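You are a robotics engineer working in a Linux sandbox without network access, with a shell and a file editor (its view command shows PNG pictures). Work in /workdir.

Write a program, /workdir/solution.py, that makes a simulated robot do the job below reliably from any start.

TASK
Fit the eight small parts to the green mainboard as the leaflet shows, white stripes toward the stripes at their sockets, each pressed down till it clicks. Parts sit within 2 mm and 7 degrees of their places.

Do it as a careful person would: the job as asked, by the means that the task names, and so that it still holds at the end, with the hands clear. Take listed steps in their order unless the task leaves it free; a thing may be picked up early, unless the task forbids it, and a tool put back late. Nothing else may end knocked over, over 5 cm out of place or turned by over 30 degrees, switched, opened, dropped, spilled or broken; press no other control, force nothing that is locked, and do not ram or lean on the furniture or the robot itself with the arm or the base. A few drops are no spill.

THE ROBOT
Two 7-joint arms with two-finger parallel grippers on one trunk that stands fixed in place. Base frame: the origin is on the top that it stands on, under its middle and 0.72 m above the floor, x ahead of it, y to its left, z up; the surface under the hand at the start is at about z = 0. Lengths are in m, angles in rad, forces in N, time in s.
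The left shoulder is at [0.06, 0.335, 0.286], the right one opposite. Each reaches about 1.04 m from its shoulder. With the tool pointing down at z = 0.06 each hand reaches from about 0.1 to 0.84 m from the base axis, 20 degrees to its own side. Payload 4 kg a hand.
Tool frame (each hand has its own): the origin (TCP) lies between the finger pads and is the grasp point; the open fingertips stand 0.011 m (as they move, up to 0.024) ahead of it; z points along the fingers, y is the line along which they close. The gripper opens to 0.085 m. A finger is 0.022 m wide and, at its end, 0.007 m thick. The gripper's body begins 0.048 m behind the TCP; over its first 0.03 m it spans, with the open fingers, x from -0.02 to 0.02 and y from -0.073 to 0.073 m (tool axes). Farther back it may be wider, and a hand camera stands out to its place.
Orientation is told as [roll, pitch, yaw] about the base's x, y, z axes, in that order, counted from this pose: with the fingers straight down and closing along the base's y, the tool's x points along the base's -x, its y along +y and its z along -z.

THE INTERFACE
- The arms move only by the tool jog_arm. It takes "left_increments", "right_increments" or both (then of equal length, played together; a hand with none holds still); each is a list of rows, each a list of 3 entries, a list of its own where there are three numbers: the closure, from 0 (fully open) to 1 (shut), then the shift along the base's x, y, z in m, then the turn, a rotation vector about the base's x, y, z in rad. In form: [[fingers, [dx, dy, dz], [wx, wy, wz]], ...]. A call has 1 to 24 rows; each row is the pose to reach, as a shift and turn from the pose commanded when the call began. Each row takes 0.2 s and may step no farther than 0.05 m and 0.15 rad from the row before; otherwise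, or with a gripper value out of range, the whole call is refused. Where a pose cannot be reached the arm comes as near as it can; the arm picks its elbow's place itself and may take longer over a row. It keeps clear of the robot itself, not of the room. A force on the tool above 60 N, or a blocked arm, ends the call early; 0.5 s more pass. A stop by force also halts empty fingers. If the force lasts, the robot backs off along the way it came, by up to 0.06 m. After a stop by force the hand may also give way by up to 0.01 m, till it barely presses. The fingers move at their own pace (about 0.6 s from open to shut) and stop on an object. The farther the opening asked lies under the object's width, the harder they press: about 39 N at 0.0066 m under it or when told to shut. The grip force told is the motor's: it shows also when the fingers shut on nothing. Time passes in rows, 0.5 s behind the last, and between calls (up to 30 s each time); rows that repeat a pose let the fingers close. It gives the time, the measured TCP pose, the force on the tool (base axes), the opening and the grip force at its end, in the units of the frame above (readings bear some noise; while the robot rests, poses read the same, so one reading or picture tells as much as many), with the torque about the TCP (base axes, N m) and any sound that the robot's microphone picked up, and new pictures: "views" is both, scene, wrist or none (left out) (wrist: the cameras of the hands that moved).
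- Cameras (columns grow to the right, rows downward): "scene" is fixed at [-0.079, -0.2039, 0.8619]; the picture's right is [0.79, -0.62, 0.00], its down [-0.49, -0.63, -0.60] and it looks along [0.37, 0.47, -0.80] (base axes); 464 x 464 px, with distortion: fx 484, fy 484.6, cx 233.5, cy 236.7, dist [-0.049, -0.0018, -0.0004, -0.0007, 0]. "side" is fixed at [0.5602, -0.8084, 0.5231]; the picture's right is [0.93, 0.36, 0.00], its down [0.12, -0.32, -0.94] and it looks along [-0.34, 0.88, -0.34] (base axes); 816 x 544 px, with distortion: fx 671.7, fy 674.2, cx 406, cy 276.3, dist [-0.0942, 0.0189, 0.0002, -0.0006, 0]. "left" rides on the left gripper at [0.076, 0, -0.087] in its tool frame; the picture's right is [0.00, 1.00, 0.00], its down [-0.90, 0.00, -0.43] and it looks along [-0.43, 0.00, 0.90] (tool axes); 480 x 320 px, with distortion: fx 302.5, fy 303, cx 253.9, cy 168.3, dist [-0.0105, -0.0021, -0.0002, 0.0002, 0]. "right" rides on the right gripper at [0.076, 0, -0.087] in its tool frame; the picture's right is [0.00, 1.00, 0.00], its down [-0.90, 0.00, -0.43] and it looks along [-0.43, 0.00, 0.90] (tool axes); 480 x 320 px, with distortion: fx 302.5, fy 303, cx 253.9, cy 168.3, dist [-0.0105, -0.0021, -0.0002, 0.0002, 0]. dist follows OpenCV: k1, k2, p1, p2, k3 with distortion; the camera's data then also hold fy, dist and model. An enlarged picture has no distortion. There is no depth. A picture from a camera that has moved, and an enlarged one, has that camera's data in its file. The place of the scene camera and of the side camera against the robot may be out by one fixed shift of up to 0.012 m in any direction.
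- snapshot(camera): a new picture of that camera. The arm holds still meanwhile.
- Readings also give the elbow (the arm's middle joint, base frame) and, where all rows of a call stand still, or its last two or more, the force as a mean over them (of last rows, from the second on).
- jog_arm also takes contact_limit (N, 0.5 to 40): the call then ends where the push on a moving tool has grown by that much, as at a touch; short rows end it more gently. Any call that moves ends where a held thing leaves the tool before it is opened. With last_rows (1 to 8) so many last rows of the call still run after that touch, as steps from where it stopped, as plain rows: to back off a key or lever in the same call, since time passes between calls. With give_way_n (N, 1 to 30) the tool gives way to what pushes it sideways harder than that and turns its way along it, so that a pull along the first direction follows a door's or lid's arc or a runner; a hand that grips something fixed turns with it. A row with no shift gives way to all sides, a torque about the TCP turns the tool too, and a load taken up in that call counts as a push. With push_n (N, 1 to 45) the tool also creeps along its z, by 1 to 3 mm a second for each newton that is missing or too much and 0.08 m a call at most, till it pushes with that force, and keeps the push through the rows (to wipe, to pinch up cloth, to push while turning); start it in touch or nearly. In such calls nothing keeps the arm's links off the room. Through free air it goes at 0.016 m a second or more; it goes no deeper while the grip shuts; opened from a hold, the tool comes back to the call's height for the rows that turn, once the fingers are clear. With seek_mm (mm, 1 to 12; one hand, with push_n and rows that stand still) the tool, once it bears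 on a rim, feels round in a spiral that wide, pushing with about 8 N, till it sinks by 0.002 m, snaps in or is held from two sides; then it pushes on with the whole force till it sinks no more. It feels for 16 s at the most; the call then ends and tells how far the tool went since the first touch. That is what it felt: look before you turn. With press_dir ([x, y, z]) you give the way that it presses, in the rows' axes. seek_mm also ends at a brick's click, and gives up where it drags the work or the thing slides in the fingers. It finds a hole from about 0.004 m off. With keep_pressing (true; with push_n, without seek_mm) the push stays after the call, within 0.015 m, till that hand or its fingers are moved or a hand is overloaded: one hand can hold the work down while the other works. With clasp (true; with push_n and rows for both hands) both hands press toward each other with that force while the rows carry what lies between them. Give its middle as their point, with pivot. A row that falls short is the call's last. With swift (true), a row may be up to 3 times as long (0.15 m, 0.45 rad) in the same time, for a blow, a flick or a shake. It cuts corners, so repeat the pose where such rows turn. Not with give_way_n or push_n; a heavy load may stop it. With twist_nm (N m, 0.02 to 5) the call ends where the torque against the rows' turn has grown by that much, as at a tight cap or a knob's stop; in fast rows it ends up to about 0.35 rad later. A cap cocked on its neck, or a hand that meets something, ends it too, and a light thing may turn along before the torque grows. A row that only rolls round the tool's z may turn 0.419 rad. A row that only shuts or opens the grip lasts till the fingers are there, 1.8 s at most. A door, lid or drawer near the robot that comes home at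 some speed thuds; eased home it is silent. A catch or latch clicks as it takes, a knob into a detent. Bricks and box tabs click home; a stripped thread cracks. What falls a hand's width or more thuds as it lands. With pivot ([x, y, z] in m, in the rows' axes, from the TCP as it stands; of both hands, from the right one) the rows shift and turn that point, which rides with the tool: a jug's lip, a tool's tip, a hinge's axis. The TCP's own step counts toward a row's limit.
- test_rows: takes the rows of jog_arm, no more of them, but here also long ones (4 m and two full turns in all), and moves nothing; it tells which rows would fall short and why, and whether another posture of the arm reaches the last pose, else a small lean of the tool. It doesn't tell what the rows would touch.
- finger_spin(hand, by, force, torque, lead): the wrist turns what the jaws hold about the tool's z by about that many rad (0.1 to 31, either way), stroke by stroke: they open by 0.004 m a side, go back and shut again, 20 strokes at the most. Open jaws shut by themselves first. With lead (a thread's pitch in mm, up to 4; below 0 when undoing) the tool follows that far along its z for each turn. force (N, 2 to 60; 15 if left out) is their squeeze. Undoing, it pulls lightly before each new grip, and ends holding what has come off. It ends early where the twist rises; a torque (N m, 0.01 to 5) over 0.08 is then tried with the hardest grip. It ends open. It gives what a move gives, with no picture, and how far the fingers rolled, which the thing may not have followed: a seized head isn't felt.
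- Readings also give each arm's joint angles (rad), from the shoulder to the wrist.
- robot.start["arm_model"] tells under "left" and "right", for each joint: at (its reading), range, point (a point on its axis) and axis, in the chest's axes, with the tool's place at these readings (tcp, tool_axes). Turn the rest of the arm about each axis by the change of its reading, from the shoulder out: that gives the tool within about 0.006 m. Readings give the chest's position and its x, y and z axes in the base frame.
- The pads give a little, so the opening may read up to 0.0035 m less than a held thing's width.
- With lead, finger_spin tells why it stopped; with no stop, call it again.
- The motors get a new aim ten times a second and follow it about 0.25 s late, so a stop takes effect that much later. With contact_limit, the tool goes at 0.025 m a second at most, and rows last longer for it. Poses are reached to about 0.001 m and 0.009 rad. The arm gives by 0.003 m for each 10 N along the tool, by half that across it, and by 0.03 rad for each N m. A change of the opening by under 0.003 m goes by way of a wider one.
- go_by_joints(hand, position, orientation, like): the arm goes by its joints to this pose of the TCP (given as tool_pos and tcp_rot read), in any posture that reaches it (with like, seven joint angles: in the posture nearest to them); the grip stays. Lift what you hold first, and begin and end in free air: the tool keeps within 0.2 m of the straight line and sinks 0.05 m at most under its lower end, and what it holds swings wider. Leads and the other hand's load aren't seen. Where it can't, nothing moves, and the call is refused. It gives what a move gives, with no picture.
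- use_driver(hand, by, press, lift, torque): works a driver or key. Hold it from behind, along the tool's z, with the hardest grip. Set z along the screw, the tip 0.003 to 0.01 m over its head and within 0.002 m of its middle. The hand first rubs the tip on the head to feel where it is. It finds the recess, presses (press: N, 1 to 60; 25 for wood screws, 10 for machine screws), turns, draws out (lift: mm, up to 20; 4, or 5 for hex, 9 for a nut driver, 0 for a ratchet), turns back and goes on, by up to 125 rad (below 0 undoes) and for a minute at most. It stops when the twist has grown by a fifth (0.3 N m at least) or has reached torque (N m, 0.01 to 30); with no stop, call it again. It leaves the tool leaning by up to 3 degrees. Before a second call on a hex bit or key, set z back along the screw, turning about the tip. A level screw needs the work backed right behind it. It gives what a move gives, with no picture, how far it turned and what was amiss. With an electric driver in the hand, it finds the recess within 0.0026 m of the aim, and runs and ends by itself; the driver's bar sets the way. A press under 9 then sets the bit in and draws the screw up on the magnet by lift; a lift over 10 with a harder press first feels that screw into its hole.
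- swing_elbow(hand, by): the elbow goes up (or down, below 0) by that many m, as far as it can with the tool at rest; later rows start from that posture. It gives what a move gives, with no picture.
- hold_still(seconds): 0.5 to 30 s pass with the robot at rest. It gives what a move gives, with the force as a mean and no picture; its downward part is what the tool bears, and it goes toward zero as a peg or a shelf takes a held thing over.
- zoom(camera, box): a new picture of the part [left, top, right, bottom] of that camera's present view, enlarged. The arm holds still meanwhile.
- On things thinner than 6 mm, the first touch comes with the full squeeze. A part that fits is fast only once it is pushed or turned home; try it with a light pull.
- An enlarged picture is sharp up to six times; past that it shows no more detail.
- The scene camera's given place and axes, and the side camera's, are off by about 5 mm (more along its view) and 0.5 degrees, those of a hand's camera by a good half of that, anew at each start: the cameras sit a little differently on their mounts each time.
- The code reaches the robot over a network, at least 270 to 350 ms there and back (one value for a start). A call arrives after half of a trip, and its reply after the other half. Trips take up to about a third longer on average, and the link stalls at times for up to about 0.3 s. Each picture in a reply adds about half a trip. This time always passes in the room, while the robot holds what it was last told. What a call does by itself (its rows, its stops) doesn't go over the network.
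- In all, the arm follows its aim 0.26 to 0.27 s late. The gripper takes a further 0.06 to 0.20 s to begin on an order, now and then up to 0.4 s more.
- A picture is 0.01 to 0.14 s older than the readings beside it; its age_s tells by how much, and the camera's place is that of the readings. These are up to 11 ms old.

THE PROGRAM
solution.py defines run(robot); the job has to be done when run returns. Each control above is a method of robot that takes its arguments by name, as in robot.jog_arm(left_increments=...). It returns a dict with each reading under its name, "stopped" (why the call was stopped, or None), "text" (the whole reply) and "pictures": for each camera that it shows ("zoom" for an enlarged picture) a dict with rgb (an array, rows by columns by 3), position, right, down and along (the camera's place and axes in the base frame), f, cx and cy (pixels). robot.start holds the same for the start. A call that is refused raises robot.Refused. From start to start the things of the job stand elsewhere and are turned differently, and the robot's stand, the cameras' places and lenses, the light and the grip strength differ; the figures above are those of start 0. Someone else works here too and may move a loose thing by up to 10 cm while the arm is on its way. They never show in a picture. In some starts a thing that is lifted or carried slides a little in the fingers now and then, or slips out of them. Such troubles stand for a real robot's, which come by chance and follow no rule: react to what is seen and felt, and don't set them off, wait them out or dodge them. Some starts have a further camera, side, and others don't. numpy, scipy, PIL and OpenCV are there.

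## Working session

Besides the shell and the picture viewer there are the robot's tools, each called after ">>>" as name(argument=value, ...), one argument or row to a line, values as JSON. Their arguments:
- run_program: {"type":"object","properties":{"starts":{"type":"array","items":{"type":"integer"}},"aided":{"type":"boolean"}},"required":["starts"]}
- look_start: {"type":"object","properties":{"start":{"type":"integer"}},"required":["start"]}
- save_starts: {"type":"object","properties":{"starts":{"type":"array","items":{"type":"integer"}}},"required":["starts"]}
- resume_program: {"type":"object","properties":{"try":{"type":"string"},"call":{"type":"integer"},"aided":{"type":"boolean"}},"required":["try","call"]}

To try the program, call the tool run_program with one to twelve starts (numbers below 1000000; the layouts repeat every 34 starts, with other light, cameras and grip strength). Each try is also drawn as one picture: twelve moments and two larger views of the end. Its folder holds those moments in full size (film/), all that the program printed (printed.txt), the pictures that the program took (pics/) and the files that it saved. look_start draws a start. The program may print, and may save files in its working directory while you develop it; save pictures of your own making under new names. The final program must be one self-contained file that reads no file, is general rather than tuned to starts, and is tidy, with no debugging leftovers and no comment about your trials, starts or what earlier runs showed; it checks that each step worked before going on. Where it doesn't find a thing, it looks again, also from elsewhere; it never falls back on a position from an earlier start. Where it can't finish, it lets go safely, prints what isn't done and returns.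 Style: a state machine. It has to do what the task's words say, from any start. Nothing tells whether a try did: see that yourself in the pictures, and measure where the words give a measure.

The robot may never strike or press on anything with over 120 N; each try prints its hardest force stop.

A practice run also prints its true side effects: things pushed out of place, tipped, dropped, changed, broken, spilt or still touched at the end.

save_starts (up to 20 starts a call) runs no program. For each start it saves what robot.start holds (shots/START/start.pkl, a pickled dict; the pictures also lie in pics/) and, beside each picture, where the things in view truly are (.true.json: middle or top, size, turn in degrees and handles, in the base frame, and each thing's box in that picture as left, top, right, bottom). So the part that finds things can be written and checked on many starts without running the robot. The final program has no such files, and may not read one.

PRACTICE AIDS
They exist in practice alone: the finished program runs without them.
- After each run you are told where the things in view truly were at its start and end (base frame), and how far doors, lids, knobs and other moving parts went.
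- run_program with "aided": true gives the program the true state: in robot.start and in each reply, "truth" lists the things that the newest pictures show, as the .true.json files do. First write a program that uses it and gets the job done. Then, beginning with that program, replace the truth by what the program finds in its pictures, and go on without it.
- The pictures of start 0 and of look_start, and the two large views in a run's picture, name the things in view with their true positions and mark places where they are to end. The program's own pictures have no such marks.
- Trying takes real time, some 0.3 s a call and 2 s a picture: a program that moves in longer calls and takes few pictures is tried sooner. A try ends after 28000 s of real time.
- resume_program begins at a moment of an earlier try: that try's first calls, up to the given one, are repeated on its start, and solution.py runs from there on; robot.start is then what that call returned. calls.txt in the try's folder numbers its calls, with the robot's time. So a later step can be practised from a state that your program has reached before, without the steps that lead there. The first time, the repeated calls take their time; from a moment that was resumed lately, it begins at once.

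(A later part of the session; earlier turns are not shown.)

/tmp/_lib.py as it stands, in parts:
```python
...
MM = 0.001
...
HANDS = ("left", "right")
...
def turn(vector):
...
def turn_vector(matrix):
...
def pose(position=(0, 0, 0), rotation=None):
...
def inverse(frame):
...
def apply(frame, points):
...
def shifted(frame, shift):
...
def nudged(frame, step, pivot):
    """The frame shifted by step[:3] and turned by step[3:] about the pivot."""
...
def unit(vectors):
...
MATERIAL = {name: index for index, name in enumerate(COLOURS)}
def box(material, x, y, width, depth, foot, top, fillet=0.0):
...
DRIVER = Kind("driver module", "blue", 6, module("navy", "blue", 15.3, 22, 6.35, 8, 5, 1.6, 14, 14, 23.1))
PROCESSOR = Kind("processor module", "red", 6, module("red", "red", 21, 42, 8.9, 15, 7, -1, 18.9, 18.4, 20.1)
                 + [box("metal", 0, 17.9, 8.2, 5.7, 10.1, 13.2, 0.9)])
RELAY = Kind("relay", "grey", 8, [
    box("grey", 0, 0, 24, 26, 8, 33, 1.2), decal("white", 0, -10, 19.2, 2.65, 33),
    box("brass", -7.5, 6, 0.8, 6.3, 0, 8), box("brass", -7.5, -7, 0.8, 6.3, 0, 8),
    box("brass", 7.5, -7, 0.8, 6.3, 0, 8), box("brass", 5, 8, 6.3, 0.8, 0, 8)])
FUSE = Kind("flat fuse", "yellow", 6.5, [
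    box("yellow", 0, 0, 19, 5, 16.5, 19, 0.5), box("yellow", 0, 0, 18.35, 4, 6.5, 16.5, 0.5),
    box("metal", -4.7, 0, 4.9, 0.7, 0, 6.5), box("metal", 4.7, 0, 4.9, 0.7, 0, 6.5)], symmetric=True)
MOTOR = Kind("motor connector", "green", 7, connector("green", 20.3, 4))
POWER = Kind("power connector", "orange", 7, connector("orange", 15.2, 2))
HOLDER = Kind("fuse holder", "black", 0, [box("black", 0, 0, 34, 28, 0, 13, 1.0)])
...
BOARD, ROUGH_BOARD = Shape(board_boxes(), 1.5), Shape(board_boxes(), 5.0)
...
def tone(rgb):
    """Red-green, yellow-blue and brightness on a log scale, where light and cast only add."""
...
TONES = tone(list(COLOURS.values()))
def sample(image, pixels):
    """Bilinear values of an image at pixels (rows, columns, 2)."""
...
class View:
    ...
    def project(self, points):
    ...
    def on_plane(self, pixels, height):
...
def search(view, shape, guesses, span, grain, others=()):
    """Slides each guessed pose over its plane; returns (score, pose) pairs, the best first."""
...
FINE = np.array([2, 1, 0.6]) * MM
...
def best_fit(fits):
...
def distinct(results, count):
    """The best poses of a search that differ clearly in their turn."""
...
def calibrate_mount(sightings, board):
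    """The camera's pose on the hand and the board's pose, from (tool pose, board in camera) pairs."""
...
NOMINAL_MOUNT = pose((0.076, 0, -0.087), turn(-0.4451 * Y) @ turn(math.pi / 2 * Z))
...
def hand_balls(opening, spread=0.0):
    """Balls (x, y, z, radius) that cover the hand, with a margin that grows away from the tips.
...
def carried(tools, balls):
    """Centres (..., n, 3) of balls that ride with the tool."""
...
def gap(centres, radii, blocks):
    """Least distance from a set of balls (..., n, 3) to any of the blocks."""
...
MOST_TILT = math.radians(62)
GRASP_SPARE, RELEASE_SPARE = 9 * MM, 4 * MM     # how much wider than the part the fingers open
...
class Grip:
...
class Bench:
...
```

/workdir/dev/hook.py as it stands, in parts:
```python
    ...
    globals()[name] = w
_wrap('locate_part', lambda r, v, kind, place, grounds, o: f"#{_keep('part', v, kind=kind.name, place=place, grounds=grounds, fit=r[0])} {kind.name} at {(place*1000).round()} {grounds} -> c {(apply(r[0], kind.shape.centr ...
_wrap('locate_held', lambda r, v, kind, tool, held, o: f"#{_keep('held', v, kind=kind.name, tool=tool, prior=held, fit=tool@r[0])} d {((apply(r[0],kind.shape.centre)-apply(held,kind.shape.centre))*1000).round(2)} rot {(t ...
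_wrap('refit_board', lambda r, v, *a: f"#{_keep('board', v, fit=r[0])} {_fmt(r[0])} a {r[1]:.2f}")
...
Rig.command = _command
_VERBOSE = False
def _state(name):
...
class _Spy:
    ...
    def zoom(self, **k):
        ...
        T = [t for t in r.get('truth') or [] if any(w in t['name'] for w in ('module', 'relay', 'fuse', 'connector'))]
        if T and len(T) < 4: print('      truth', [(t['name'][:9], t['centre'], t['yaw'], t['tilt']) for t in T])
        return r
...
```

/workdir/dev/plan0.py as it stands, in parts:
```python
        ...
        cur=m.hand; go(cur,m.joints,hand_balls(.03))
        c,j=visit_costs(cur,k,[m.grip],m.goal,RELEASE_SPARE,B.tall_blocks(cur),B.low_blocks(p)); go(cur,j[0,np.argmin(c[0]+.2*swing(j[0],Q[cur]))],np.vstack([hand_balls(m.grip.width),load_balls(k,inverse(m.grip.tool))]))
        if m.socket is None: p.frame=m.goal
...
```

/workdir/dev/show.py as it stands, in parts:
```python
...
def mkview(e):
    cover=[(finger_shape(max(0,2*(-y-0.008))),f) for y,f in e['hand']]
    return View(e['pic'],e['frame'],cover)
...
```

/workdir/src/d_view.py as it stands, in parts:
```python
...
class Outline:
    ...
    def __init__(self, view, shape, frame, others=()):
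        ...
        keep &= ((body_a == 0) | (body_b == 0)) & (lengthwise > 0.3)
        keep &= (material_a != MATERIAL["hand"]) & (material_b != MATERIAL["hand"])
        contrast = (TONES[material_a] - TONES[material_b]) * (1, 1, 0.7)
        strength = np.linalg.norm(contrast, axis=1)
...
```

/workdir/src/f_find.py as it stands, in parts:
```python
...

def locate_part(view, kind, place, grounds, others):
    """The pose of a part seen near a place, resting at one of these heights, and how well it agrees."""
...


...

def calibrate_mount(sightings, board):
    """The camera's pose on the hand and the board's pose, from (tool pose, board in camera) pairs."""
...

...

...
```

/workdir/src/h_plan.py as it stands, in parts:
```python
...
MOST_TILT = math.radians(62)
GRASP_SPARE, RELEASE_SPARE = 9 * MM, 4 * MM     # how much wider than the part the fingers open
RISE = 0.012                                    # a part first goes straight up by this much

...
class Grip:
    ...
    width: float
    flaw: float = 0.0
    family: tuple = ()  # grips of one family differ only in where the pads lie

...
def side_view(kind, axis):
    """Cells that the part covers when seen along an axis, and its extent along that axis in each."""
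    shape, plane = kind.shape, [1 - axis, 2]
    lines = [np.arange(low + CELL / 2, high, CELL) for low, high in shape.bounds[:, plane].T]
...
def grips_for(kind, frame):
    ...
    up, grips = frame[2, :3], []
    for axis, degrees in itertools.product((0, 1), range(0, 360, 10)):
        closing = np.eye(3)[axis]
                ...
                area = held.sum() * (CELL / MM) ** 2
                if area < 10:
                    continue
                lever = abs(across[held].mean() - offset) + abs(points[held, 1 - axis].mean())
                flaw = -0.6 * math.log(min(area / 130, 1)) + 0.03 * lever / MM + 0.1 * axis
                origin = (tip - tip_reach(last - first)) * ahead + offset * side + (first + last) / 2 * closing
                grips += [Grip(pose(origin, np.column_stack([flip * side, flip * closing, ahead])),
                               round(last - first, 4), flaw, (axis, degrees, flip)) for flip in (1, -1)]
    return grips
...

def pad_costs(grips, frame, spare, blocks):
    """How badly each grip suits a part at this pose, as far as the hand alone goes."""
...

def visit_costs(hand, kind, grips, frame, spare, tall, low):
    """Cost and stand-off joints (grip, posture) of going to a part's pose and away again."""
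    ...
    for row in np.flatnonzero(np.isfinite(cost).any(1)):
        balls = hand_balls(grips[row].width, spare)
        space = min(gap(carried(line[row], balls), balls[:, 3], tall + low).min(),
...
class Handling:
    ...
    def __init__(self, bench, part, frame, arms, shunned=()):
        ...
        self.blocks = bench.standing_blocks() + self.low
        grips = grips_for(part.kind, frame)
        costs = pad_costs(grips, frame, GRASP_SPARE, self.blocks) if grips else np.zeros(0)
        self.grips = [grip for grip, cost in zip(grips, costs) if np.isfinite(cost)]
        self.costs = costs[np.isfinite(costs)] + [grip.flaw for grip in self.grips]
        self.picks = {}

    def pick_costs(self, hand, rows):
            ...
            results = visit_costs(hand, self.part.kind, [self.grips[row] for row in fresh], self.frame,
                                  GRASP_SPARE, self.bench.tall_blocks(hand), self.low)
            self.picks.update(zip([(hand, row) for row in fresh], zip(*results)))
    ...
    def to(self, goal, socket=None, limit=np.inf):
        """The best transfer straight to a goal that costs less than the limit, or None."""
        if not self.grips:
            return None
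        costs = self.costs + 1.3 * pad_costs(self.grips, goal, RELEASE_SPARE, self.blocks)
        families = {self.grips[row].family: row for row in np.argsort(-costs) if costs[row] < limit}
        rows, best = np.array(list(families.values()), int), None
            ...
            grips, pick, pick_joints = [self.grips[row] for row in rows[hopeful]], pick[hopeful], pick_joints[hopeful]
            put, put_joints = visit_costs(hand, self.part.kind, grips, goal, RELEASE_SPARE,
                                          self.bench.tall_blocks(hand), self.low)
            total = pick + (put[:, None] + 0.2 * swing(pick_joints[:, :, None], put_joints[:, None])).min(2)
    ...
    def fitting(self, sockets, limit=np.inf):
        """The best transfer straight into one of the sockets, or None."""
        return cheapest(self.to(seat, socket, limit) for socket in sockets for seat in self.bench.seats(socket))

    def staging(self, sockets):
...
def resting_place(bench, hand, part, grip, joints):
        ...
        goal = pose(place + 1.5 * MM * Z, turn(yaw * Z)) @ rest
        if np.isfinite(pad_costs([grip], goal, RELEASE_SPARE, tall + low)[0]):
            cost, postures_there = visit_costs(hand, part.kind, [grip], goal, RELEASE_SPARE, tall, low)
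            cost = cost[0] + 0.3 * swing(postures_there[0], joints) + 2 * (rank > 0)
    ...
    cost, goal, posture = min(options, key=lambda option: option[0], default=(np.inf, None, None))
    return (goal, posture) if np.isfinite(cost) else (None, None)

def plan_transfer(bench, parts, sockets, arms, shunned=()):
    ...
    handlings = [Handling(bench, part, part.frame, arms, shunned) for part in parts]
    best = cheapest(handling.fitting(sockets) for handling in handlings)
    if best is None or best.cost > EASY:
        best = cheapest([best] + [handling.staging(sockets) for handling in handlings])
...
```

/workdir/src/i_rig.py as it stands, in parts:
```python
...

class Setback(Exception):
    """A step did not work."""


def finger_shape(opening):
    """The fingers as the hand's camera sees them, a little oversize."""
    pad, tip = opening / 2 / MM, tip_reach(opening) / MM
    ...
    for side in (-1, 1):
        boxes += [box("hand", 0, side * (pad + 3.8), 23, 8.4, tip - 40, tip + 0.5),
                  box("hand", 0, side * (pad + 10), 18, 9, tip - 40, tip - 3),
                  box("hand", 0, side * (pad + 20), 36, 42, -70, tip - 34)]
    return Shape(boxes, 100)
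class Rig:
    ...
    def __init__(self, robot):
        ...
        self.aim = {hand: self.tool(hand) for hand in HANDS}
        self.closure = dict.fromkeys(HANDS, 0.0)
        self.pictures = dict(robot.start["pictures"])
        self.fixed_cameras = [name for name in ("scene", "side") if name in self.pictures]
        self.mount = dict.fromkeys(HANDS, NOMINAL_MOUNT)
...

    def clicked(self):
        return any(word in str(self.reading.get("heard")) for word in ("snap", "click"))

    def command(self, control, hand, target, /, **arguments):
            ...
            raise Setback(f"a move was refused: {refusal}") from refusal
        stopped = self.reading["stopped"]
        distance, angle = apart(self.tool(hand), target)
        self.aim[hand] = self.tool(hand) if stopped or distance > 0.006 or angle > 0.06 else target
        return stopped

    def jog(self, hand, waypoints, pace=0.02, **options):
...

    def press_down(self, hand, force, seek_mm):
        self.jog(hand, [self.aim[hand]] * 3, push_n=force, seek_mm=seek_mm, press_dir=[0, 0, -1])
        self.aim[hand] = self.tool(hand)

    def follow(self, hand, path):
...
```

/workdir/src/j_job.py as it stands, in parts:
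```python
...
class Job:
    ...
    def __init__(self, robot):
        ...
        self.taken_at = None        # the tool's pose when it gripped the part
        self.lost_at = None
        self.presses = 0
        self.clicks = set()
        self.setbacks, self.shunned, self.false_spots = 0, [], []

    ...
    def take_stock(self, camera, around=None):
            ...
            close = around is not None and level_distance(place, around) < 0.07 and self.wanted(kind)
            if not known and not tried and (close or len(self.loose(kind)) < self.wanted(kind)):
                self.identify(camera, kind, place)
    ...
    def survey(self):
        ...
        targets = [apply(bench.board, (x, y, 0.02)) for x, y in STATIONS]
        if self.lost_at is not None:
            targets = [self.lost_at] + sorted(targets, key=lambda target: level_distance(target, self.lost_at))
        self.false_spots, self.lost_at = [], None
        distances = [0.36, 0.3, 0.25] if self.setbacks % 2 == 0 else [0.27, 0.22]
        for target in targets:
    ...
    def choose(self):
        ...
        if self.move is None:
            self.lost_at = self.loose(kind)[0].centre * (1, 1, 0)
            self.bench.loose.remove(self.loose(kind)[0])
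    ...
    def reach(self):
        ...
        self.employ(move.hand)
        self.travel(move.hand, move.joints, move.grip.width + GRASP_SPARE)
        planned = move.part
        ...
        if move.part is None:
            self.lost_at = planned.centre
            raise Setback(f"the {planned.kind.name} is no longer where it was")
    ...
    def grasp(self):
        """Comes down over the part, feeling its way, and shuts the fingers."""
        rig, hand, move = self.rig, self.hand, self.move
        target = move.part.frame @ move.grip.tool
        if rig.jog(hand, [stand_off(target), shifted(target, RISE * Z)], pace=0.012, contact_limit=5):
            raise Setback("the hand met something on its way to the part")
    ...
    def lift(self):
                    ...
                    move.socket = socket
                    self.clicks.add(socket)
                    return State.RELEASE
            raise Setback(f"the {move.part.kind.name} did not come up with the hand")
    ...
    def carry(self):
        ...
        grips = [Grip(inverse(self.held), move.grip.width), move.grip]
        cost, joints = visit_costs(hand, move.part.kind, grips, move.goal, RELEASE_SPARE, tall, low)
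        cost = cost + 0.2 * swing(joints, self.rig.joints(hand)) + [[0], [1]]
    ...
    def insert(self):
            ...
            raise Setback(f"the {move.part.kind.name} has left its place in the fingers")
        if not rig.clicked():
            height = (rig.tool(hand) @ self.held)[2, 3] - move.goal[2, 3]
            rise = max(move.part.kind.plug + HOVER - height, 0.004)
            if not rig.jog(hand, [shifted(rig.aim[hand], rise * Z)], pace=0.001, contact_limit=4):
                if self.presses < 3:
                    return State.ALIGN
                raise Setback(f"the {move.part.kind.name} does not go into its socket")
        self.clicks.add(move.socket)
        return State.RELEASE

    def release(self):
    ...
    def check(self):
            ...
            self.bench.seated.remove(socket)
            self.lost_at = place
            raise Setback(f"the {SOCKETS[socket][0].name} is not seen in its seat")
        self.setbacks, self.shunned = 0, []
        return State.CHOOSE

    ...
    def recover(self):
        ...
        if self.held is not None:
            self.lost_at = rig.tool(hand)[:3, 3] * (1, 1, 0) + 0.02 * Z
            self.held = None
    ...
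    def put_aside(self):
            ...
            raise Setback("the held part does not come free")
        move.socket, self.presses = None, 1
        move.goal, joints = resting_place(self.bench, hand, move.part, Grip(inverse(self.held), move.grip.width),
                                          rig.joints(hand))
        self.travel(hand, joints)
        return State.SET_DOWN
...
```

View /workdir/view/a.png

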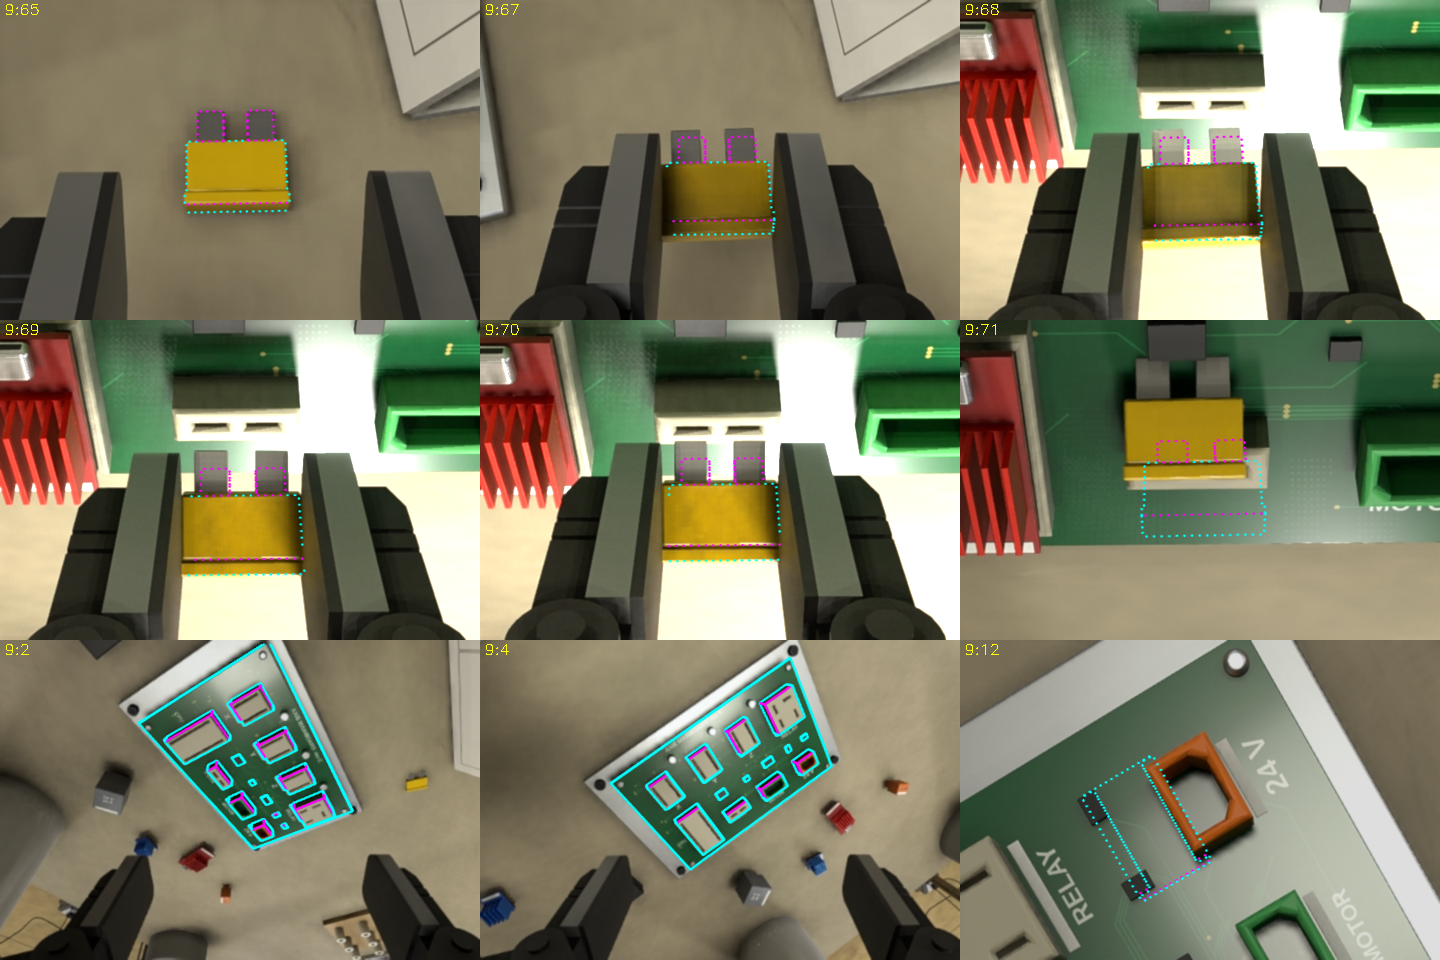

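```bash
cd /workdir; export OMP_NUM_THREADS=1 OPENBLAS_NUM_THREADS=1; python3 - <<'E'
p='/workdir/src/d_view.py'; s=open(p).read()
s=s.replace("""        keep &= (material_a != MATERIAL["hand"]) & (material_b != MATERIAL["hand"])
""","")
open(p,'w').write(s)
p='/workdir/src/i_rig.py'; s=open(p).read()
s=s.replace('''    """The fingers as the hand's camera sees them, a little oversize."""''','''    """The fingers as the hand's camera sees them; they leave the edges of a held part free."""''')
s=s.replace('''box("hand", 0, side * (pad + 3.8), 23, 8.4, tip - 40, tip + 0.5)''','''box("hand", 0, side * (pad + 4.5), 22, 7, tip - 40, tip - 0.5)''')
s=s.replace('''box("hand", 0, side * (pad + 20), 36, 42, -70, tip - 34)''','''box("hand", 0, side * (pad + 22), 36, 42, -70, tip - 34)''')
open(p,'w').write(s)
E
sed -i 's/2\*(-y-0.008)/2*(-y-0.008)/' dev/show.py
cat > dev/cal2.py <<'E'
from show import *
D=log(9); L=D['log']
def joint(views,tools,mount,frame,reaches):
    m0,f0=NOMINAL_MOUNT,frame
    var=lambda F,s:F@pose(s[:3],turn(s[3:]))
    Dm=inverse(m0)@mount; x=np.r_[Dm[:3,3],turn_vector(Dm),np.zeros(6)]
    for reach in reaches:
        data=[]
        for v,t in zip(views,tools):
            v.frame=t@var(m0,x[:6]); F=var(f0,x[6:]); o=Outline(v,BOARD,F); n,w=o.measure(F,reach); data.append((t,o.points,n@v.frame[:3,:3],np.sqrt(w)))
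        sc=max(.3*reach,.25e-3)
        def mis(s):
            m,F=var(m0,s[:6]),var(f0,s[6:])
            return np.concatenate([w*np.sum(n*apply(inverse(t@m)@F,p),1)/sc for t,p,n,w in data]+[s[:3]/.004,s[3:6]/.008])
        x=least_squares(mis,x,loss='cauchy',x_scale=1e-3).x
    F=var(f0,x[6:]); print('joint',x[:6]*1000,F[:3,3]*1000,turn_vector(F@pose(rotation=turn(Z*np.pi/2)))*1000)
    return var(m0,x[:6]),F
if __name__=='__main__':
  for h,idx in (('left',(1,2,3,4)),('right',(29,30,31,32))):
    V=[mkview(L[i]) for i in idx]; T=[L[i]['hand'][0][1] for i in idx]
    m,F=joint(V,T,D['mount'][h],D['board'],np.array([3,2,1.5,1,1])*MM)
    for v,t in zip(V,T):
        v.frame=t@m; G,a=fit_edges([v],BOARD,F,slack_of([.005]*3,[.012]*3),np.array([1.5,1,1])*MM); E=inverse(F)@G; print(E[:3,3]*1000,turn_vector(E)*1000,a,np.degrees(np.arccos(unit(v.eye-F[:3,3])[2])))
E
python3 dev/cal2.py
cat > dev/held0.py <<'E'
from show import *
D=log(9); L=D['log']; B=Bench(); B.board=D['board']; ims=[]
for i in (26,27,35,36,42,52,53,57,58,62,63,67,68,69):
    e=L[i]; v=mkview(e); k=KN[e['kind']]; t=e['tool']; prior=e['prior'] if i<68 else L[67]['prior']; ax=t[:3,:3]
    v.cover=[(finger_shape({DRIVER:.0153,PROCESSOR:.0189,RELAY:.024,FUSE:.019}[k]),t)]
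    F,a=fit_edges([v],k.shape,t@prior,slack_of([0.003, 0.0008, 0.003], [0.01, 0.12, 0.01],ax),FINE,B.bodies()); H=inverse(t)@F
    print(i,k.name,(apply(H,k.shape.centre)-apply(prior,k.shape.centre))*1000,turn_vector(H@inverse(prior)),round(a,2))
    if i in(35,36,63,67,68,69): ims.append(overlay(g,v,k.shape,F,B.bodies(),sc=2)[80:560,240:720])
sheet(ims,3)
E
rm -f view/a.png; python3 dev/held0.py
```

```text
joint [-1.629  0.414  0.615 -0.167 -1.946 14.869] [304.932 254.838  -0.808] [-0.079 -9.569 -9.856]
[ 0.063 -0.099 -0.479] [-1.891 -0.545 -0.39 ] 0.6361276709624416 1.208657789034623
[0.158 0.042 0.2  ] [ 5.825 -2.09   2.192] 0.4088650382321853 33.71053348651009
[-0.199  0.103  0.348] [-0.237  3.012 -0.575] 0.6199882892698727 17.668860525440177
[-0.008  0.155 -0.329] [ 5.11  -0.085 -0.883] 0.5129101336722998 26.02913991864462
joint [-0.482 -0.105  2.309 -2.965  8.517 -6.057] [304.92  255.214  -1.011] [-1.295 -7.465  7.62 ]
[ 0.069 -0.059 -0.56 ] [0.972 2.493 0.8  ] 0.6606652563728125 0.3403103953476114
[0.18  0.389 0.335] [-0.669 -2.658  0.62 ] 0.6128842296166386 25.24241785796622
[-0.54  -0.034  0.619] [-1.672 14.081  0.407] 0.6617648456348537 38.565105269674866
[-0.017  0.03  -0.099] [ 0.89  -3.375 -1.675] 0.73636227841187 24.217207473555394
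26 driver module [ 0.302 -0.8    0.18 ] [-0.001 -0.013 -0.002] 0.64
27 driver module [-0.124 -0.008  0.176] [-0.001 -0.008 -0.   ] 0.65
35 driver module [ 0.076  0.387 -0.028] [-0.001  0.003 -0.   ] 0.64
36 driver module [-1.715  0.017  1.998] [ 0.002 -0.002  0.001] 0.57
42 driver module [ 0.309 -0.853  0.111] [ 0.003 -0.002  0.   ] 0.64
52 driver module [ 0.455 -0.647 -0.083] [ 0.002  0.012 -0.004] 0.65
53 driver module [-0.291 -0.275  0.799] [0.    0.003 0.001] 0.2
57 processor module [ 0.085  0.376 -0.035] [0.    0.004 0.001] 0.51
58 processor module [ 0.044  0.028 -0.194] [ 0.001  0.    -0.   ] 0.51
62 relay [-0.1    0.395 -0.315] [-0.001  0.005  0.002] 0.67
63 relay [ 0.224  0.027 -0.369] [0.001 0.007 0.   ] 0.47
67 flat fuse [ 0.401 -0.987  0.85 ] [ 0.001  0.006 -0.002] 0.52
68 flat fuse [ 0.566 -0.986  0.675] [ 0.002  0.002 -0.002] 0.53
69 flat fuse [ 0.222 -0.561 -0.866] [-0.    -0.001  0.001] 0.57
```

View /workdir/view/a.png

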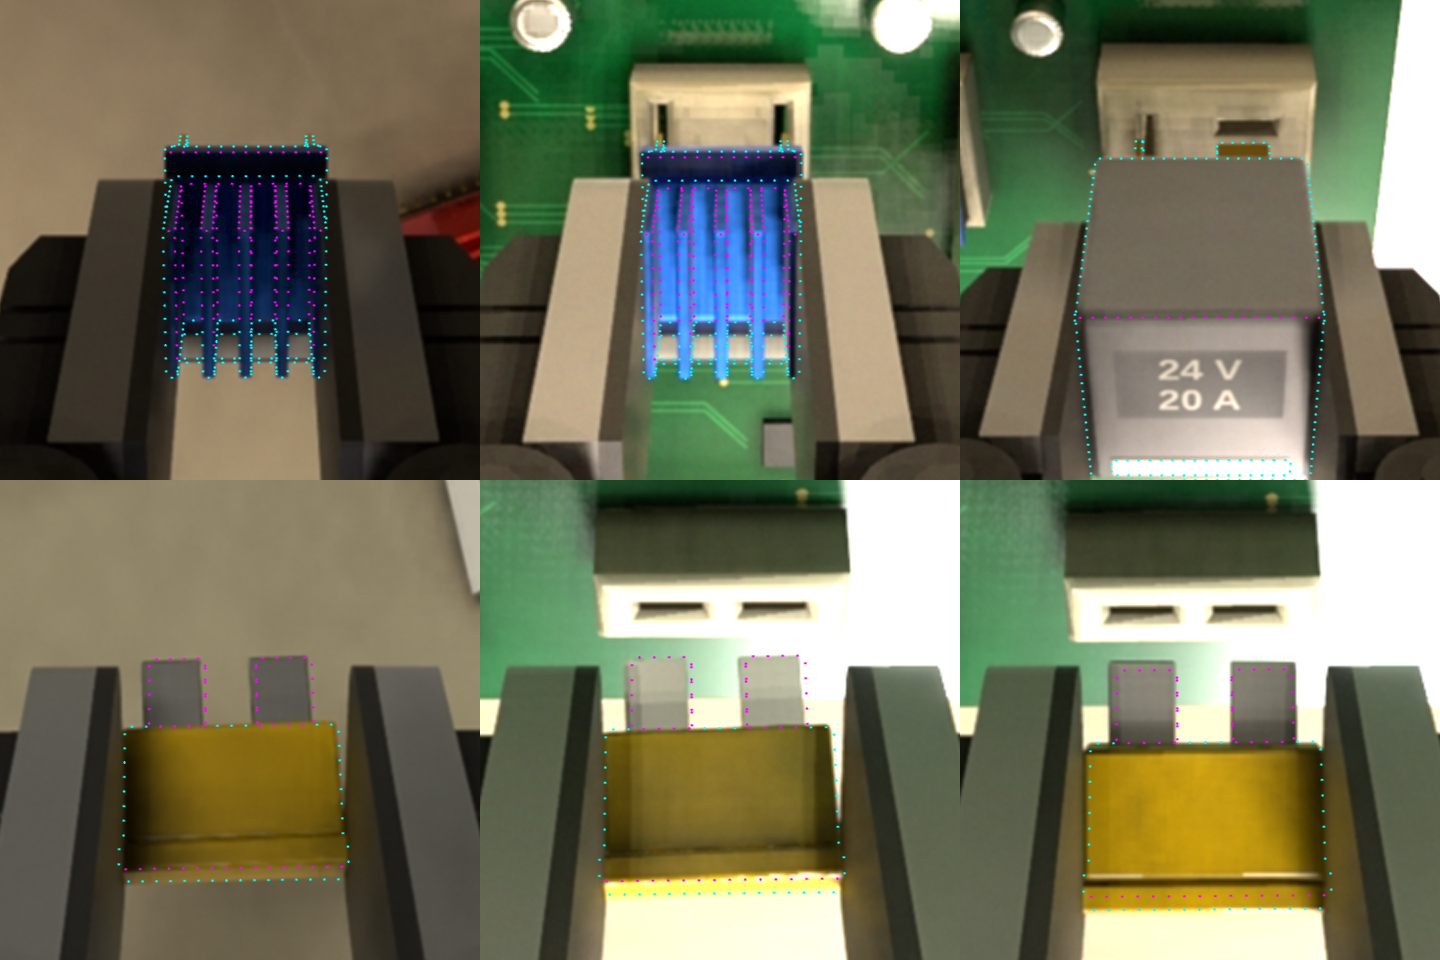

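```bash
cd /workdir; export OMP_NUM_THREADS=1 OPENBLAS_NUM_THREADS=1; cat > dev/hard0.py <<'E'
from plan0 import *
for i in (22,28):
    B=world(i); p=[p for p in B.loose if p.kind is FUSE][0]; print([t for t in things(i) if t['name']=='flat fuse'][0], apply(inverse(B.board),p.centre))
    B.seated={0,1,2,3,4}; B.loose=[q for q in B.loose if q.kind in (FUSE,MOTOR,POWER,HOLDER)]
    S=start(i); Q={h:np.array(S[h+'_joint angles']) for h in HANDS}
    for h in HANDS: B.parking[h]=parking_posture(h,B.standing_blocks(),B.board,Q[h])
    H=Handling(B,p,p.frame,{h:(Q[h],0) for h in HANDS}); print(len(grips_for(FUSE,p.frame)),len(H.grips),sorted({g_.family for g_ in H.grips}))
E
python3 dev/hard0.py; python3 dev/show.py 9:43 45 49
```

```text
{'name': 'flat fuse', 'centre': [0.064, 0.03, 0.002], 'size': [0.019, 0.005, 0.019], 'yaw': 46.0, 'tilt': 87, 'foot_top_z': [-0.001, 0.005]} [-0.025 -0.141  0.002]
152 0 []
{'name': 'flat fuse', 'centre': [0.334, 0.244, 0.002], 'size': [0.019, 0.005, 0.019], 'yaw': 153.0, 'tilt': 87, 'foot_top_z': [-0.001, 0.005]} [-0.039  0.079  0.002]
152 0 []
```

View /workdir/view/a.png

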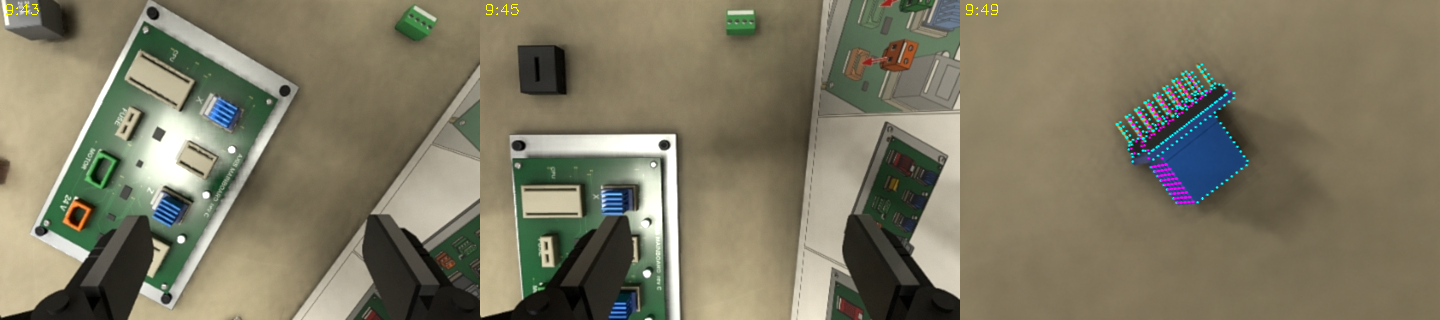

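```bash
cd /workdir; export OMP_NUM_THREADS=1 OPENBLAS_NUM_THREADS=1; cat > /tmp/ed.py <<'E'
def edit(name,*pairs):
    import glob
    p=glob.glob(f'/workdir/src/{name}_*.py')[0] if len(name)==1 else name; s=open(p).read()
    for a,b in zip(pairs[::2],pairs[1::2]):
        assert s.count(a)==1,(name,s.count(a),a[:70]); s=s.replace(a,b)
    open(p,'w').write(s)
def between(name,start,end,new):
    import glob
    p=glob.glob(f'/workdir/src/{name}_*.py')[0]; s=open(p).read()
    assert s.count(start)==1,(s.count(start),start); i=s.index(start); j=s.index(end,i) if end else len(s)
    open(p,'w').write(s[:i]+new+s[j:])
E
cp /tmp/ed.py dev/ed.py; cat > /tmp/e1.py <<'E'
import sys; sys.path.insert(0,'/workdir/dev')
from ed import *
edit('h',"GRASP_SPARE, RELEASE_SPARE = 9 * MM, 4 * MM     # how much wider than the part the fingers open\nRISE = 0.012                                    # a part first goes straight up by this much",
"ROOMY, TIGHT = 9 * MM, 4 * MM   # how much wider than the part the fingers open\nRISE = 0.012                    # a part first goes straight up by this much",
"    flaw: float = 0.0\n","    spare: float = TIGHT\n    flaw: float = 0.0\n",
"shape, plane = kind.shape, [1 - axis, 2]","shape, plane = kind.shape, [other for other in range(3) if other != axis]",
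"itertools.product((0, 1), range(0, 360, 10))","itertools.product(range(3), range(0, 360, 10))",
"@ -Z\n        if abs","@ (X if axis == 2 else -Z)\n        if abs",
"if area < 10:","if area < (1.5 if axis == 2 else 10):",
"""                lever = abs(across[held].mean() - offset) + abs(points[held, 1 - axis].mean())
                flaw = -0.6 * math.log(min(area / 130, 1)) + 0.03 * lever / MM + 0.1 * axis
""","""                lever = abs(across[held].mean() - offset) + np.linalg.norm(points[held, :2].mean(0))
                flaw = -0.6 * math.log(min(area / 130, 1)) + 0.03 * lever / MM + (0, 0.1, 1)[axis]
""",
"round(last - first, 4), flaw,","round(last - first, 4), ROOMY, flaw,",
"""                                  GRASP_SPARE, self.bench.tall_blocks(hand), self.low)""","""                                  self.bench.tall_blocks(hand), self.low)""",
"""        grips = grips_for(part.kind, frame)
        costs = pad_costs(grips, frame, GRASP_SPARE, self.blocks) if grips else np.zeros(0)
""","""        grips = grips_for(part.kind, frame)
        grips = [grip if np.isfinite(cost) else dataclasses.replace(grip, spare=TIGHT, flaw=grip.flaw + 1)
                 for grip, cost in zip(grips, pad_costs(grips, frame, self.blocks))]
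        costs = pad_costs(grips, frame, self.blocks)
""",
"""        if not self.grips:
            return None
        costs = self.costs + 1.3 * pad_costs(self.grips, goal, RELEASE_SPARE, self.blocks)
""","""        costs = self.costs + 1.3 * pad_costs(self.grips, goal, self.blocks, TIGHT)
""",
"""visit_costs(hand, self.part.kind, grips, goal, RELEASE_SPARE,
                                          self.bench.tall_blocks(hand), self.low)""","""visit_costs(hand, self.part.kind, grips, goal,
                                          self.bench.tall_blocks(hand), self.low, TIGHT)""",
"def visit_costs(hand, kind, grips, frame, spare, tall, low):","def visit_costs(hand, kind, grips, frame, tall, low, spare=None):",
"hand_balls(grips[row].width, spare)","hand_balls(grips[row].width, spare or grips[row].spare)",
"pad_costs([grip], goal, RELEASE_SPARE, tall + low)","pad_costs([grip], goal, tall + low)",
"[grip], goal, RELEASE_SPARE, tall, low)","[grip], goal, tall, low)",
"""        return cheapest(self.to(seat, socket, limit) for socket in sockets for seat in self.bench.seats(socket))
""","""        best = None
        for socket in sockets:
            for seat in self.bench.seats(socket):
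                best = self.to(seat, socket, best.cost if best else limit) or best
        return best
""",
"""    best = cheapest(handling.fitting(sockets) for handling in handlings)
""","""    best = None
    for handling in handlings:
        best = handling.fitting(sockets, best.cost if best else np.inf) or best
""",
"""    return (goal, posture) if np.isfinite(cost) else (None, None)""","""    return (goal, posture) if np.isfinite(cost) else None""")
between('h',"def pad_costs(","def visit_costs(",'''def pad_costs(grips, frame, blocks, spare=None):
    """How badly each grip suits a part at this pose, as far as the hand alone goes."""
    tools = frame @ np.reshape([grip.tool for grip in grips], (-1, 4, 4))
    openings = np.reshape([(grip.width, spare or grip.spare) for grip in grips], (-1, 2))
    tilt = np.arccos(np.clip(-tools[:, 2, 2], -1, 1))
    cost = np.full(len(grips), np.inf)
    for opening in np.unique(openings[tilt < MOST_TILT], axis=0):
        rows, balls = np.flatnonzero((openings == opening).all(1) & (tilt < MOST_TILT)), hand_balls(*opening)
        centres = carried(tools[rows], balls)
        space = gap(centres, balls[:, 3], blocks[1:])
        over_table = (centres[..., 2] - balls[:, 3]).min(1)
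        cost[rows] = np.where((space > 0) & (over_table > 0.3 * MM),
                              0.25 * np.maximum(3 - space / MM, 0) + 0.8 * tilt[rows], np.inf)
    return cost


''')
between('f',"def locate_part(","def calibrate_mount(",'''def has_colour(view, kind, frame):
    """Whether the picture shows a coloured kind's hue where the part would be."""
    wanted = TONES[MATERIAL[kind.colour], :2]
    main = kind.shape.material == MATERIAL[kind.colour]
    shares = np.random.default_rng(0).random((30, main.sum(), 3))
    points = apply(frame, kind.shape.low[main] + shares * (kind.shape.high - kind.shape.low)[main])
    hues = tone(sample(view.rgb, view.project(points)))[..., :2]
    alike = (unit(hues) @ unit(wanted) > 0.85) & (hues @ wanted > 0.3 * wanted @ wanted)
    return np.linalg.norm(wanted) < 0.3 or alike.mean() > 0.3


def locate_part(view, kind, place, grounds, others):
    """The pose of a part seen near a place, resting at one of these heights, and how well it agrees."""
    fits, raised = [], max(grounds) > 0
    slack = slack_of([0.003, 0.003, 0.006], [0.25, 0.25, 0.15]) if raised else \\
        slack_of([0.003, 0.003, 0.0002], [0.002, 0.002, 0.15])
    for rests, favour in ((kind.rests[:1], 1.0), (kind.rests[1:], 0.88)):
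        guesses = []
        for rest, ground in itertools.product(rests, grounds):
            foot = view.on_plane(view.project(place), ground + apply(rest, kind.shape.centre)[2])[0] * (1, 1, 0)
            guesses += [pose(foot + ground * Z, turn(yaw * Z)) @ rest for yaw in np.radians(np.arange(0, 360, 12))]
        frames = distinct(search(view, kind.rough, guesses, 0.012, 0.001), 4 + len(rests))
        if kind.symmetric:
            frames.append(nudged(frames[0], np.r_[0, 0, 0, math.pi * Z], apply(frames[0], kind.shape.centre)))
        for frame in frames:
            if has_colour(view, kind, frame):
                frame, agreement = fit_edges([view], kind.shape, frame, slack, np.r_[[3 * MM] * raised, FINE], others)
                fits.append((frame, favour * agreement))
        if not fits or best_fit(fits)[1] > 0.48:
            break
    return best_fit(fits)


def locate_held(view, kind, tool, held, others):
    """The pose of a part in the tool frame, sought near the last known one, and how well it agrees."""
    axes, guess = tool[:3, :3], tool @ held
    slack = slack_of([0.002, 0.001, 0.002], [0.02, 0.08, 0.02], axes)
    frame, agreement = fit_edges([view], kind.shape, guess, slack, FINE, others)
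    if agreement < 0.42:
        pinch = apply(tool, 0.016 * Z)
        guesses = [nudged(guess, np.r_[axes @ (x, 0, z), angle * axes[:, 1]], pinch)
                   for x in np.array([-4, 0, 4]) * MM for z in np.array([-4, 0, 4, 8]) * MM for angle in (-0.3, 0, 0.3)]
        rough = [fit_edges([view], kind.rough, start, slack, [3 * MM, 1.5 * MM], others) for start in guesses]
        moved = best_fit(fit_edges([view], kind.shape, start, slack, FINE, others)
                         for start, _ in sorted(rough, key=lambda fit: -fit[1])[:4])
        if moved[1] > 1.3 * agreement:
            frame, agreement = moved
    return inverse(tool) @ frame, agreement


''')
edit('i','''        self.aim[hand] = self.tool(hand)

    def follow''','''        if not self.reading["stopped"]:
            self.aim[hand] = shifted(self.tool(hand), -GIVE * self.force(hand))
            self.jog(hand, [self.tool(hand)])

    def follow''',
'''    def clicked(self):
        return any(word in str(self.reading.get("heard")) for word in ("snap", "click"))
''','''    def force(self, hand):
        return np.array(self.reading[f"{hand}_wrist_force"], float)
''',
'''        stopped = self.reading["stopped"]
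''','''        stopped = self.reading["stopped"]
        self.clicked |= any(word in str(self.reading.get("heard")) for word in ("snap", "click"))
''',
'''        self.closure = dict.fromkeys(HANDS, 0.0)
''','''        self.closure = dict.fromkeys(HANDS, 0.0)
        self.clicked = False
''',
'''    def press_down(self, hand, force, seek_mm):
''','''    def press_down(self, hand, force, seek_mm):
        """Feels for a hole, presses into it and takes the push off again."""
        self.clicked = False
''',
"\n\nclass Setback","\nGIVE = 0.00025      # m for each N on the tool\n\n\nclass Setback")
s=open('/workdir/src/j_job.py').read().replace('RELEASE_SPARE','TIGHT').replace('GRASP_SPARE','move.grip.spare'); open('/workdir/src/j_job.py','w').write(s)
edit('j',"move.goal, TIGHT, tall, low)","move.goal, tall, low, TIGHT)",
"        self.lost_at = None\n        self.presses = 0\n        self.clicks = set()\n","        self.lost_near = []         # where to look first for a part that has gone\n        self.presses = 0\n",
"""        if self.lost_at is not None:
            targets = [self.lost_at] + sorted(targets, key=lambda target: level_distance(target, self.lost_at))
        self.false_spots, self.lost_at = [], None
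""","""        if self.lost_near:
            targets = self.lost_near + sorted(targets, key=lambda target: level_distance(target, self.lost_near[0]))
        self.false_spots, self.lost_near = [], []
""",
"self.lost_at = self.loose(kind)[0].centre * (1, 1, 0)","self.lost_near = [self.loose(kind)[0].centre]",
"self.lost_at = planned.centre","self.lost_near = [planned.centre]",
"self.lost_at = place","self.lost_near = [place]",
"self.lost_at = rig.tool(hand)[:3, 3] * (1, 1, 0) + 0.02 * Z","""ends = np.array([rig.tool(hand)[:3, 3], move.part.centre]) * (1, 1, 0) + 0.02 * Z
            self.lost_near = [ends.mean(0), *ends] if level_distance(*ends) > 0.1 else [ends[0]]""",
"                    self.clicks.add(socket)\n","",
"""        if not rig.clicked():
            height = (rig.tool(hand) @ self.held)[2, 3] - move.goal[2, 3]
            rise = max(move.part.kind.plug + HOVER - height, 0.004)
            if not rig.jog(hand, [shifted(rig.aim[hand], rise * Z)], pace=0.001, contact_limit=4):
                if self.presses < 3:
                    return State.ALIGN
                raise Setback(f"the {move.part.kind.name} does not go into its socket")
        self.clicks.add(move.socket)
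        return State.RELEASE
""","""        if rig.clicked:
            return State.RELEASE
        height = (rig.tool(hand) @ self.held)[2, 3] - move.goal[2, 3]
        rise = max(move.part.kind.plug + HOVER - height, 0.004)
        caught = rig.jog(hand, [shifted(rig.aim[hand], rise * Z)], pace=0.001, contact_limit=5)
        if caught and rig.force(hand)[2] < 0 and height < 0.0015:
            return State.RELEASE
        if self.presses < 3:
            return State.ALIGN
        raise Setback(f"the {move.part.kind.name} does not go into its socket")
""",
"""        move.socket, self.presses = None, 1
        move.goal, joints = resting_place(self.bench, hand, move.part, Grip(inverse(self.held), move.grip.width),
                                          rig.joints(hand))
""","""        move.socket, self.presses = None, 1
        place = resting_place(self.bench, hand, move.part, Grip(inverse(self.held), move.grip.width), rig.joints(hand))
        move.goal, joints = place or (self.taken_at @ self.held, move.joints)
""",
"""            if not known and not tried and (close or len(self.loose(kind)) < self.wanted(kind)):""",
"""            possible = self.handled or 0 in bench.grounds(place, kind)
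            if possible and not known and not tried and (close or len(self.loose(kind)) < self.wanted(kind)):""",
"        self.presses = 0\n        self.setbacks,","        self.handled = False        # whether a part may have come to lie on the board\n        self.presses = 0\n        self.setbacks,",
"""        rig, hand, move = self.rig, self.hand, self.move
        if self.bench.board is None:""","""        rig, hand, move = self.rig, self.hand, self.move
        self.handled = True
        if self.bench.board is None:""",
"self.setbacks, self.shunned = 0, []\n        return","self.setbacks, self.shunned, self.handled = 0, [], False\n        return")
edit('/workdir/dev/hook.py','''c {(apply(r[0], kind.shape.centre)*1000).round(1)} {_fmt(r[0])} a''','''c {(apply(r[0], kind.shape.centre)*1000).round(1) if r[0] is not None else None} {_fmt(r[0])[-24:] if r[0] is not None else ''} a''',
'''a {r[1]:.2f} | {_fmt(tool@r[0])}")''','''a {r[1]:.2f} | c {(apply(tool@r[0],kind.shape.centre)*1000).round(1)} {_fmt(tool@r[0])[-22:]} prior c {(apply(tool@held,kind.shape.centre)*1000).round(1)}")''',
'''        if T and len(T) < 4: print('      truth', [(t['name'][:9], t['centre'], t['yaw'], t['tilt']) for t in T])''',
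'''        p = r['pictures']['zoom']; ray = np.array(p['along'])+np.array(p['right'])*(240-p['cx'])/p['f']+np.array(p['down'])*(160-p['cy'])/p['f']
        if k['camera'] in HANDS and _TRUTH:
            q = self._r.hold_still(seconds=0.5) if not T else r
            T = [t for t in q.get('truth') or [] if any(w in t['name'] for w in ('module', 'relay', 'fuse', 'connector'))]
            T.sort(key=lambda t: -unit(np.array(t['centre'])-p['position'])@ray)
            if T: print('      truth', [(t['name'][:9], t['centre'], t['yaw'], t['tilt']) for t in T[:1]])''',
"_VERBOSE = False","_VERBOSE = _TRUTH = False")
edit('/workdir/dev/plan0.py',"m.goal,RELEASE_SPARE,B.tall_blocks(cur),B.low_blocks(p))","m.goal,B.tall_blocks(cur),B.low_blocks(p),TIGHT)","'xy'[","'xyz'[")
E
python3 /tmp/e1.py && (timeout 300 python3 dev/plan0.py 22 30 31 32 > /tmp/p0.txt 2>&1 & sleep 1;  timeout 300 python3 dev/plan0.py 28 27 29 33; wait; cat /tmp/p0.txt); grep -rn "truth" runs/008_start4/printed.txt | head -2 | cut -c1-200
```

```text
28 [0.255 0.205]:[2160, 1759] dri:rx0/0=1.1r2 dri:rx10/10=0.6 dri:rx30/30=1.4r2 pro:rx10/10=2.1 rel:ry0/0=0.4 fla:rz3/3=9.8S fla:rx57/30=3.9r2 mot:rx0/0=0.4 pow:rx0/0=0.3 44s
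27 [0.205 0.355]:[1722, 643] dri:rx0/0=1.6r2 dri:lx20/20=2.4r2 dri:ly50/50=4.4r2 pro:lx30/30=2.1 rel:lx30/30=1.3 fla:lx47/40=4.7 mot:rx10/10=1.7r2 pow:rx20/20=1.9 74s
29 [0.255 0.205]:[2115, 1720] dri:rx10/10=1.5r2 dri:rx20/20=0.9r2 dri:lx40/40=5.4Sr2r2 dri:lx10/10=1.0 pro:lx20/20=1.6r2r2 rel:ly10/10=0.7 fla:lx13/13=8.6S fla:lx47/40=4.3r2r2 mot:rx0/0=1.2r2 pow:rx0/0=0.2 68s
33 [0.205 0.555]:[2550, 138] dri:lx0/0=1.0 dri:lx10/10=0.6 dri:lx0/0=1.2 pro:lx10/10=0.6 rel:ly30/30=1.8 fla:lx47/40=4.1r2 mot:lx30/30=3.3 pow:lx20/20=4.5S pow:ly30/30=1.4 89s
22 [0.205 0.005]:r2[2095, 2197] dri:lx0/0=1.0 dri:rx0/0=1.2r2 dri:rx0/0=0.2 pro:rx0/0=0.3 rel:rx0/0=0.3 fla:rz20/20=11.0S fla:rx47/40=4.0 mot:rx0/0=0.7 pow:lx0/0=1.0r2 45s
30 [0.205 0.255]:[1643, 1234] dri:rx0/0=1.2r2 dri:rx10/10=0.6 dri:ly40/40=4.2r2r2 pro:rx30/30=3.1r2r2 rel:rx0/0=0.2 fla:lx17/17=9.3Sr2r2 fla:lx47/40=4.2 mot:ry10/10=1.6r2 pow:rx0/0=0.4r2 64s
31 [0.305 0.255]:r2[2411, 1562] dri:lx10/10=1.4r2 dri:lx0/0=0.8 dri:rx10/10=1.7r2r2 pro:ly20/20=4.0r2r2 rel:rx10/10=1.7r2r2r2 fla:lx3/3=9.2Sr2r2 fla:lx47/40=4.3r2r2 mot:ly10/10=1.6 pow:lx20/20=0.9 64s
32 [0.255 0.205]:[2182, 1759] dri:rx0/0=1.1r2 dri:rx0/0=0.2 dri:ry10/10=1.4 pro:rx20/20=1.3r2 rel:rx0/0=0.3 fla:rx57/30=4.0 mot:rx0/0=0.3 pow:rx0/0=0.2 51s
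35:   >> ["stopped in row 3 (right hand): the force on the tool changed by as much as was asked; the commanded pose now lies on the row's line, as far along as the tool got"] ['stopped', 'text', 'cloc
37:   >> [] ['stopped', 'text', 'clock', 'truth', 'pictures']
```

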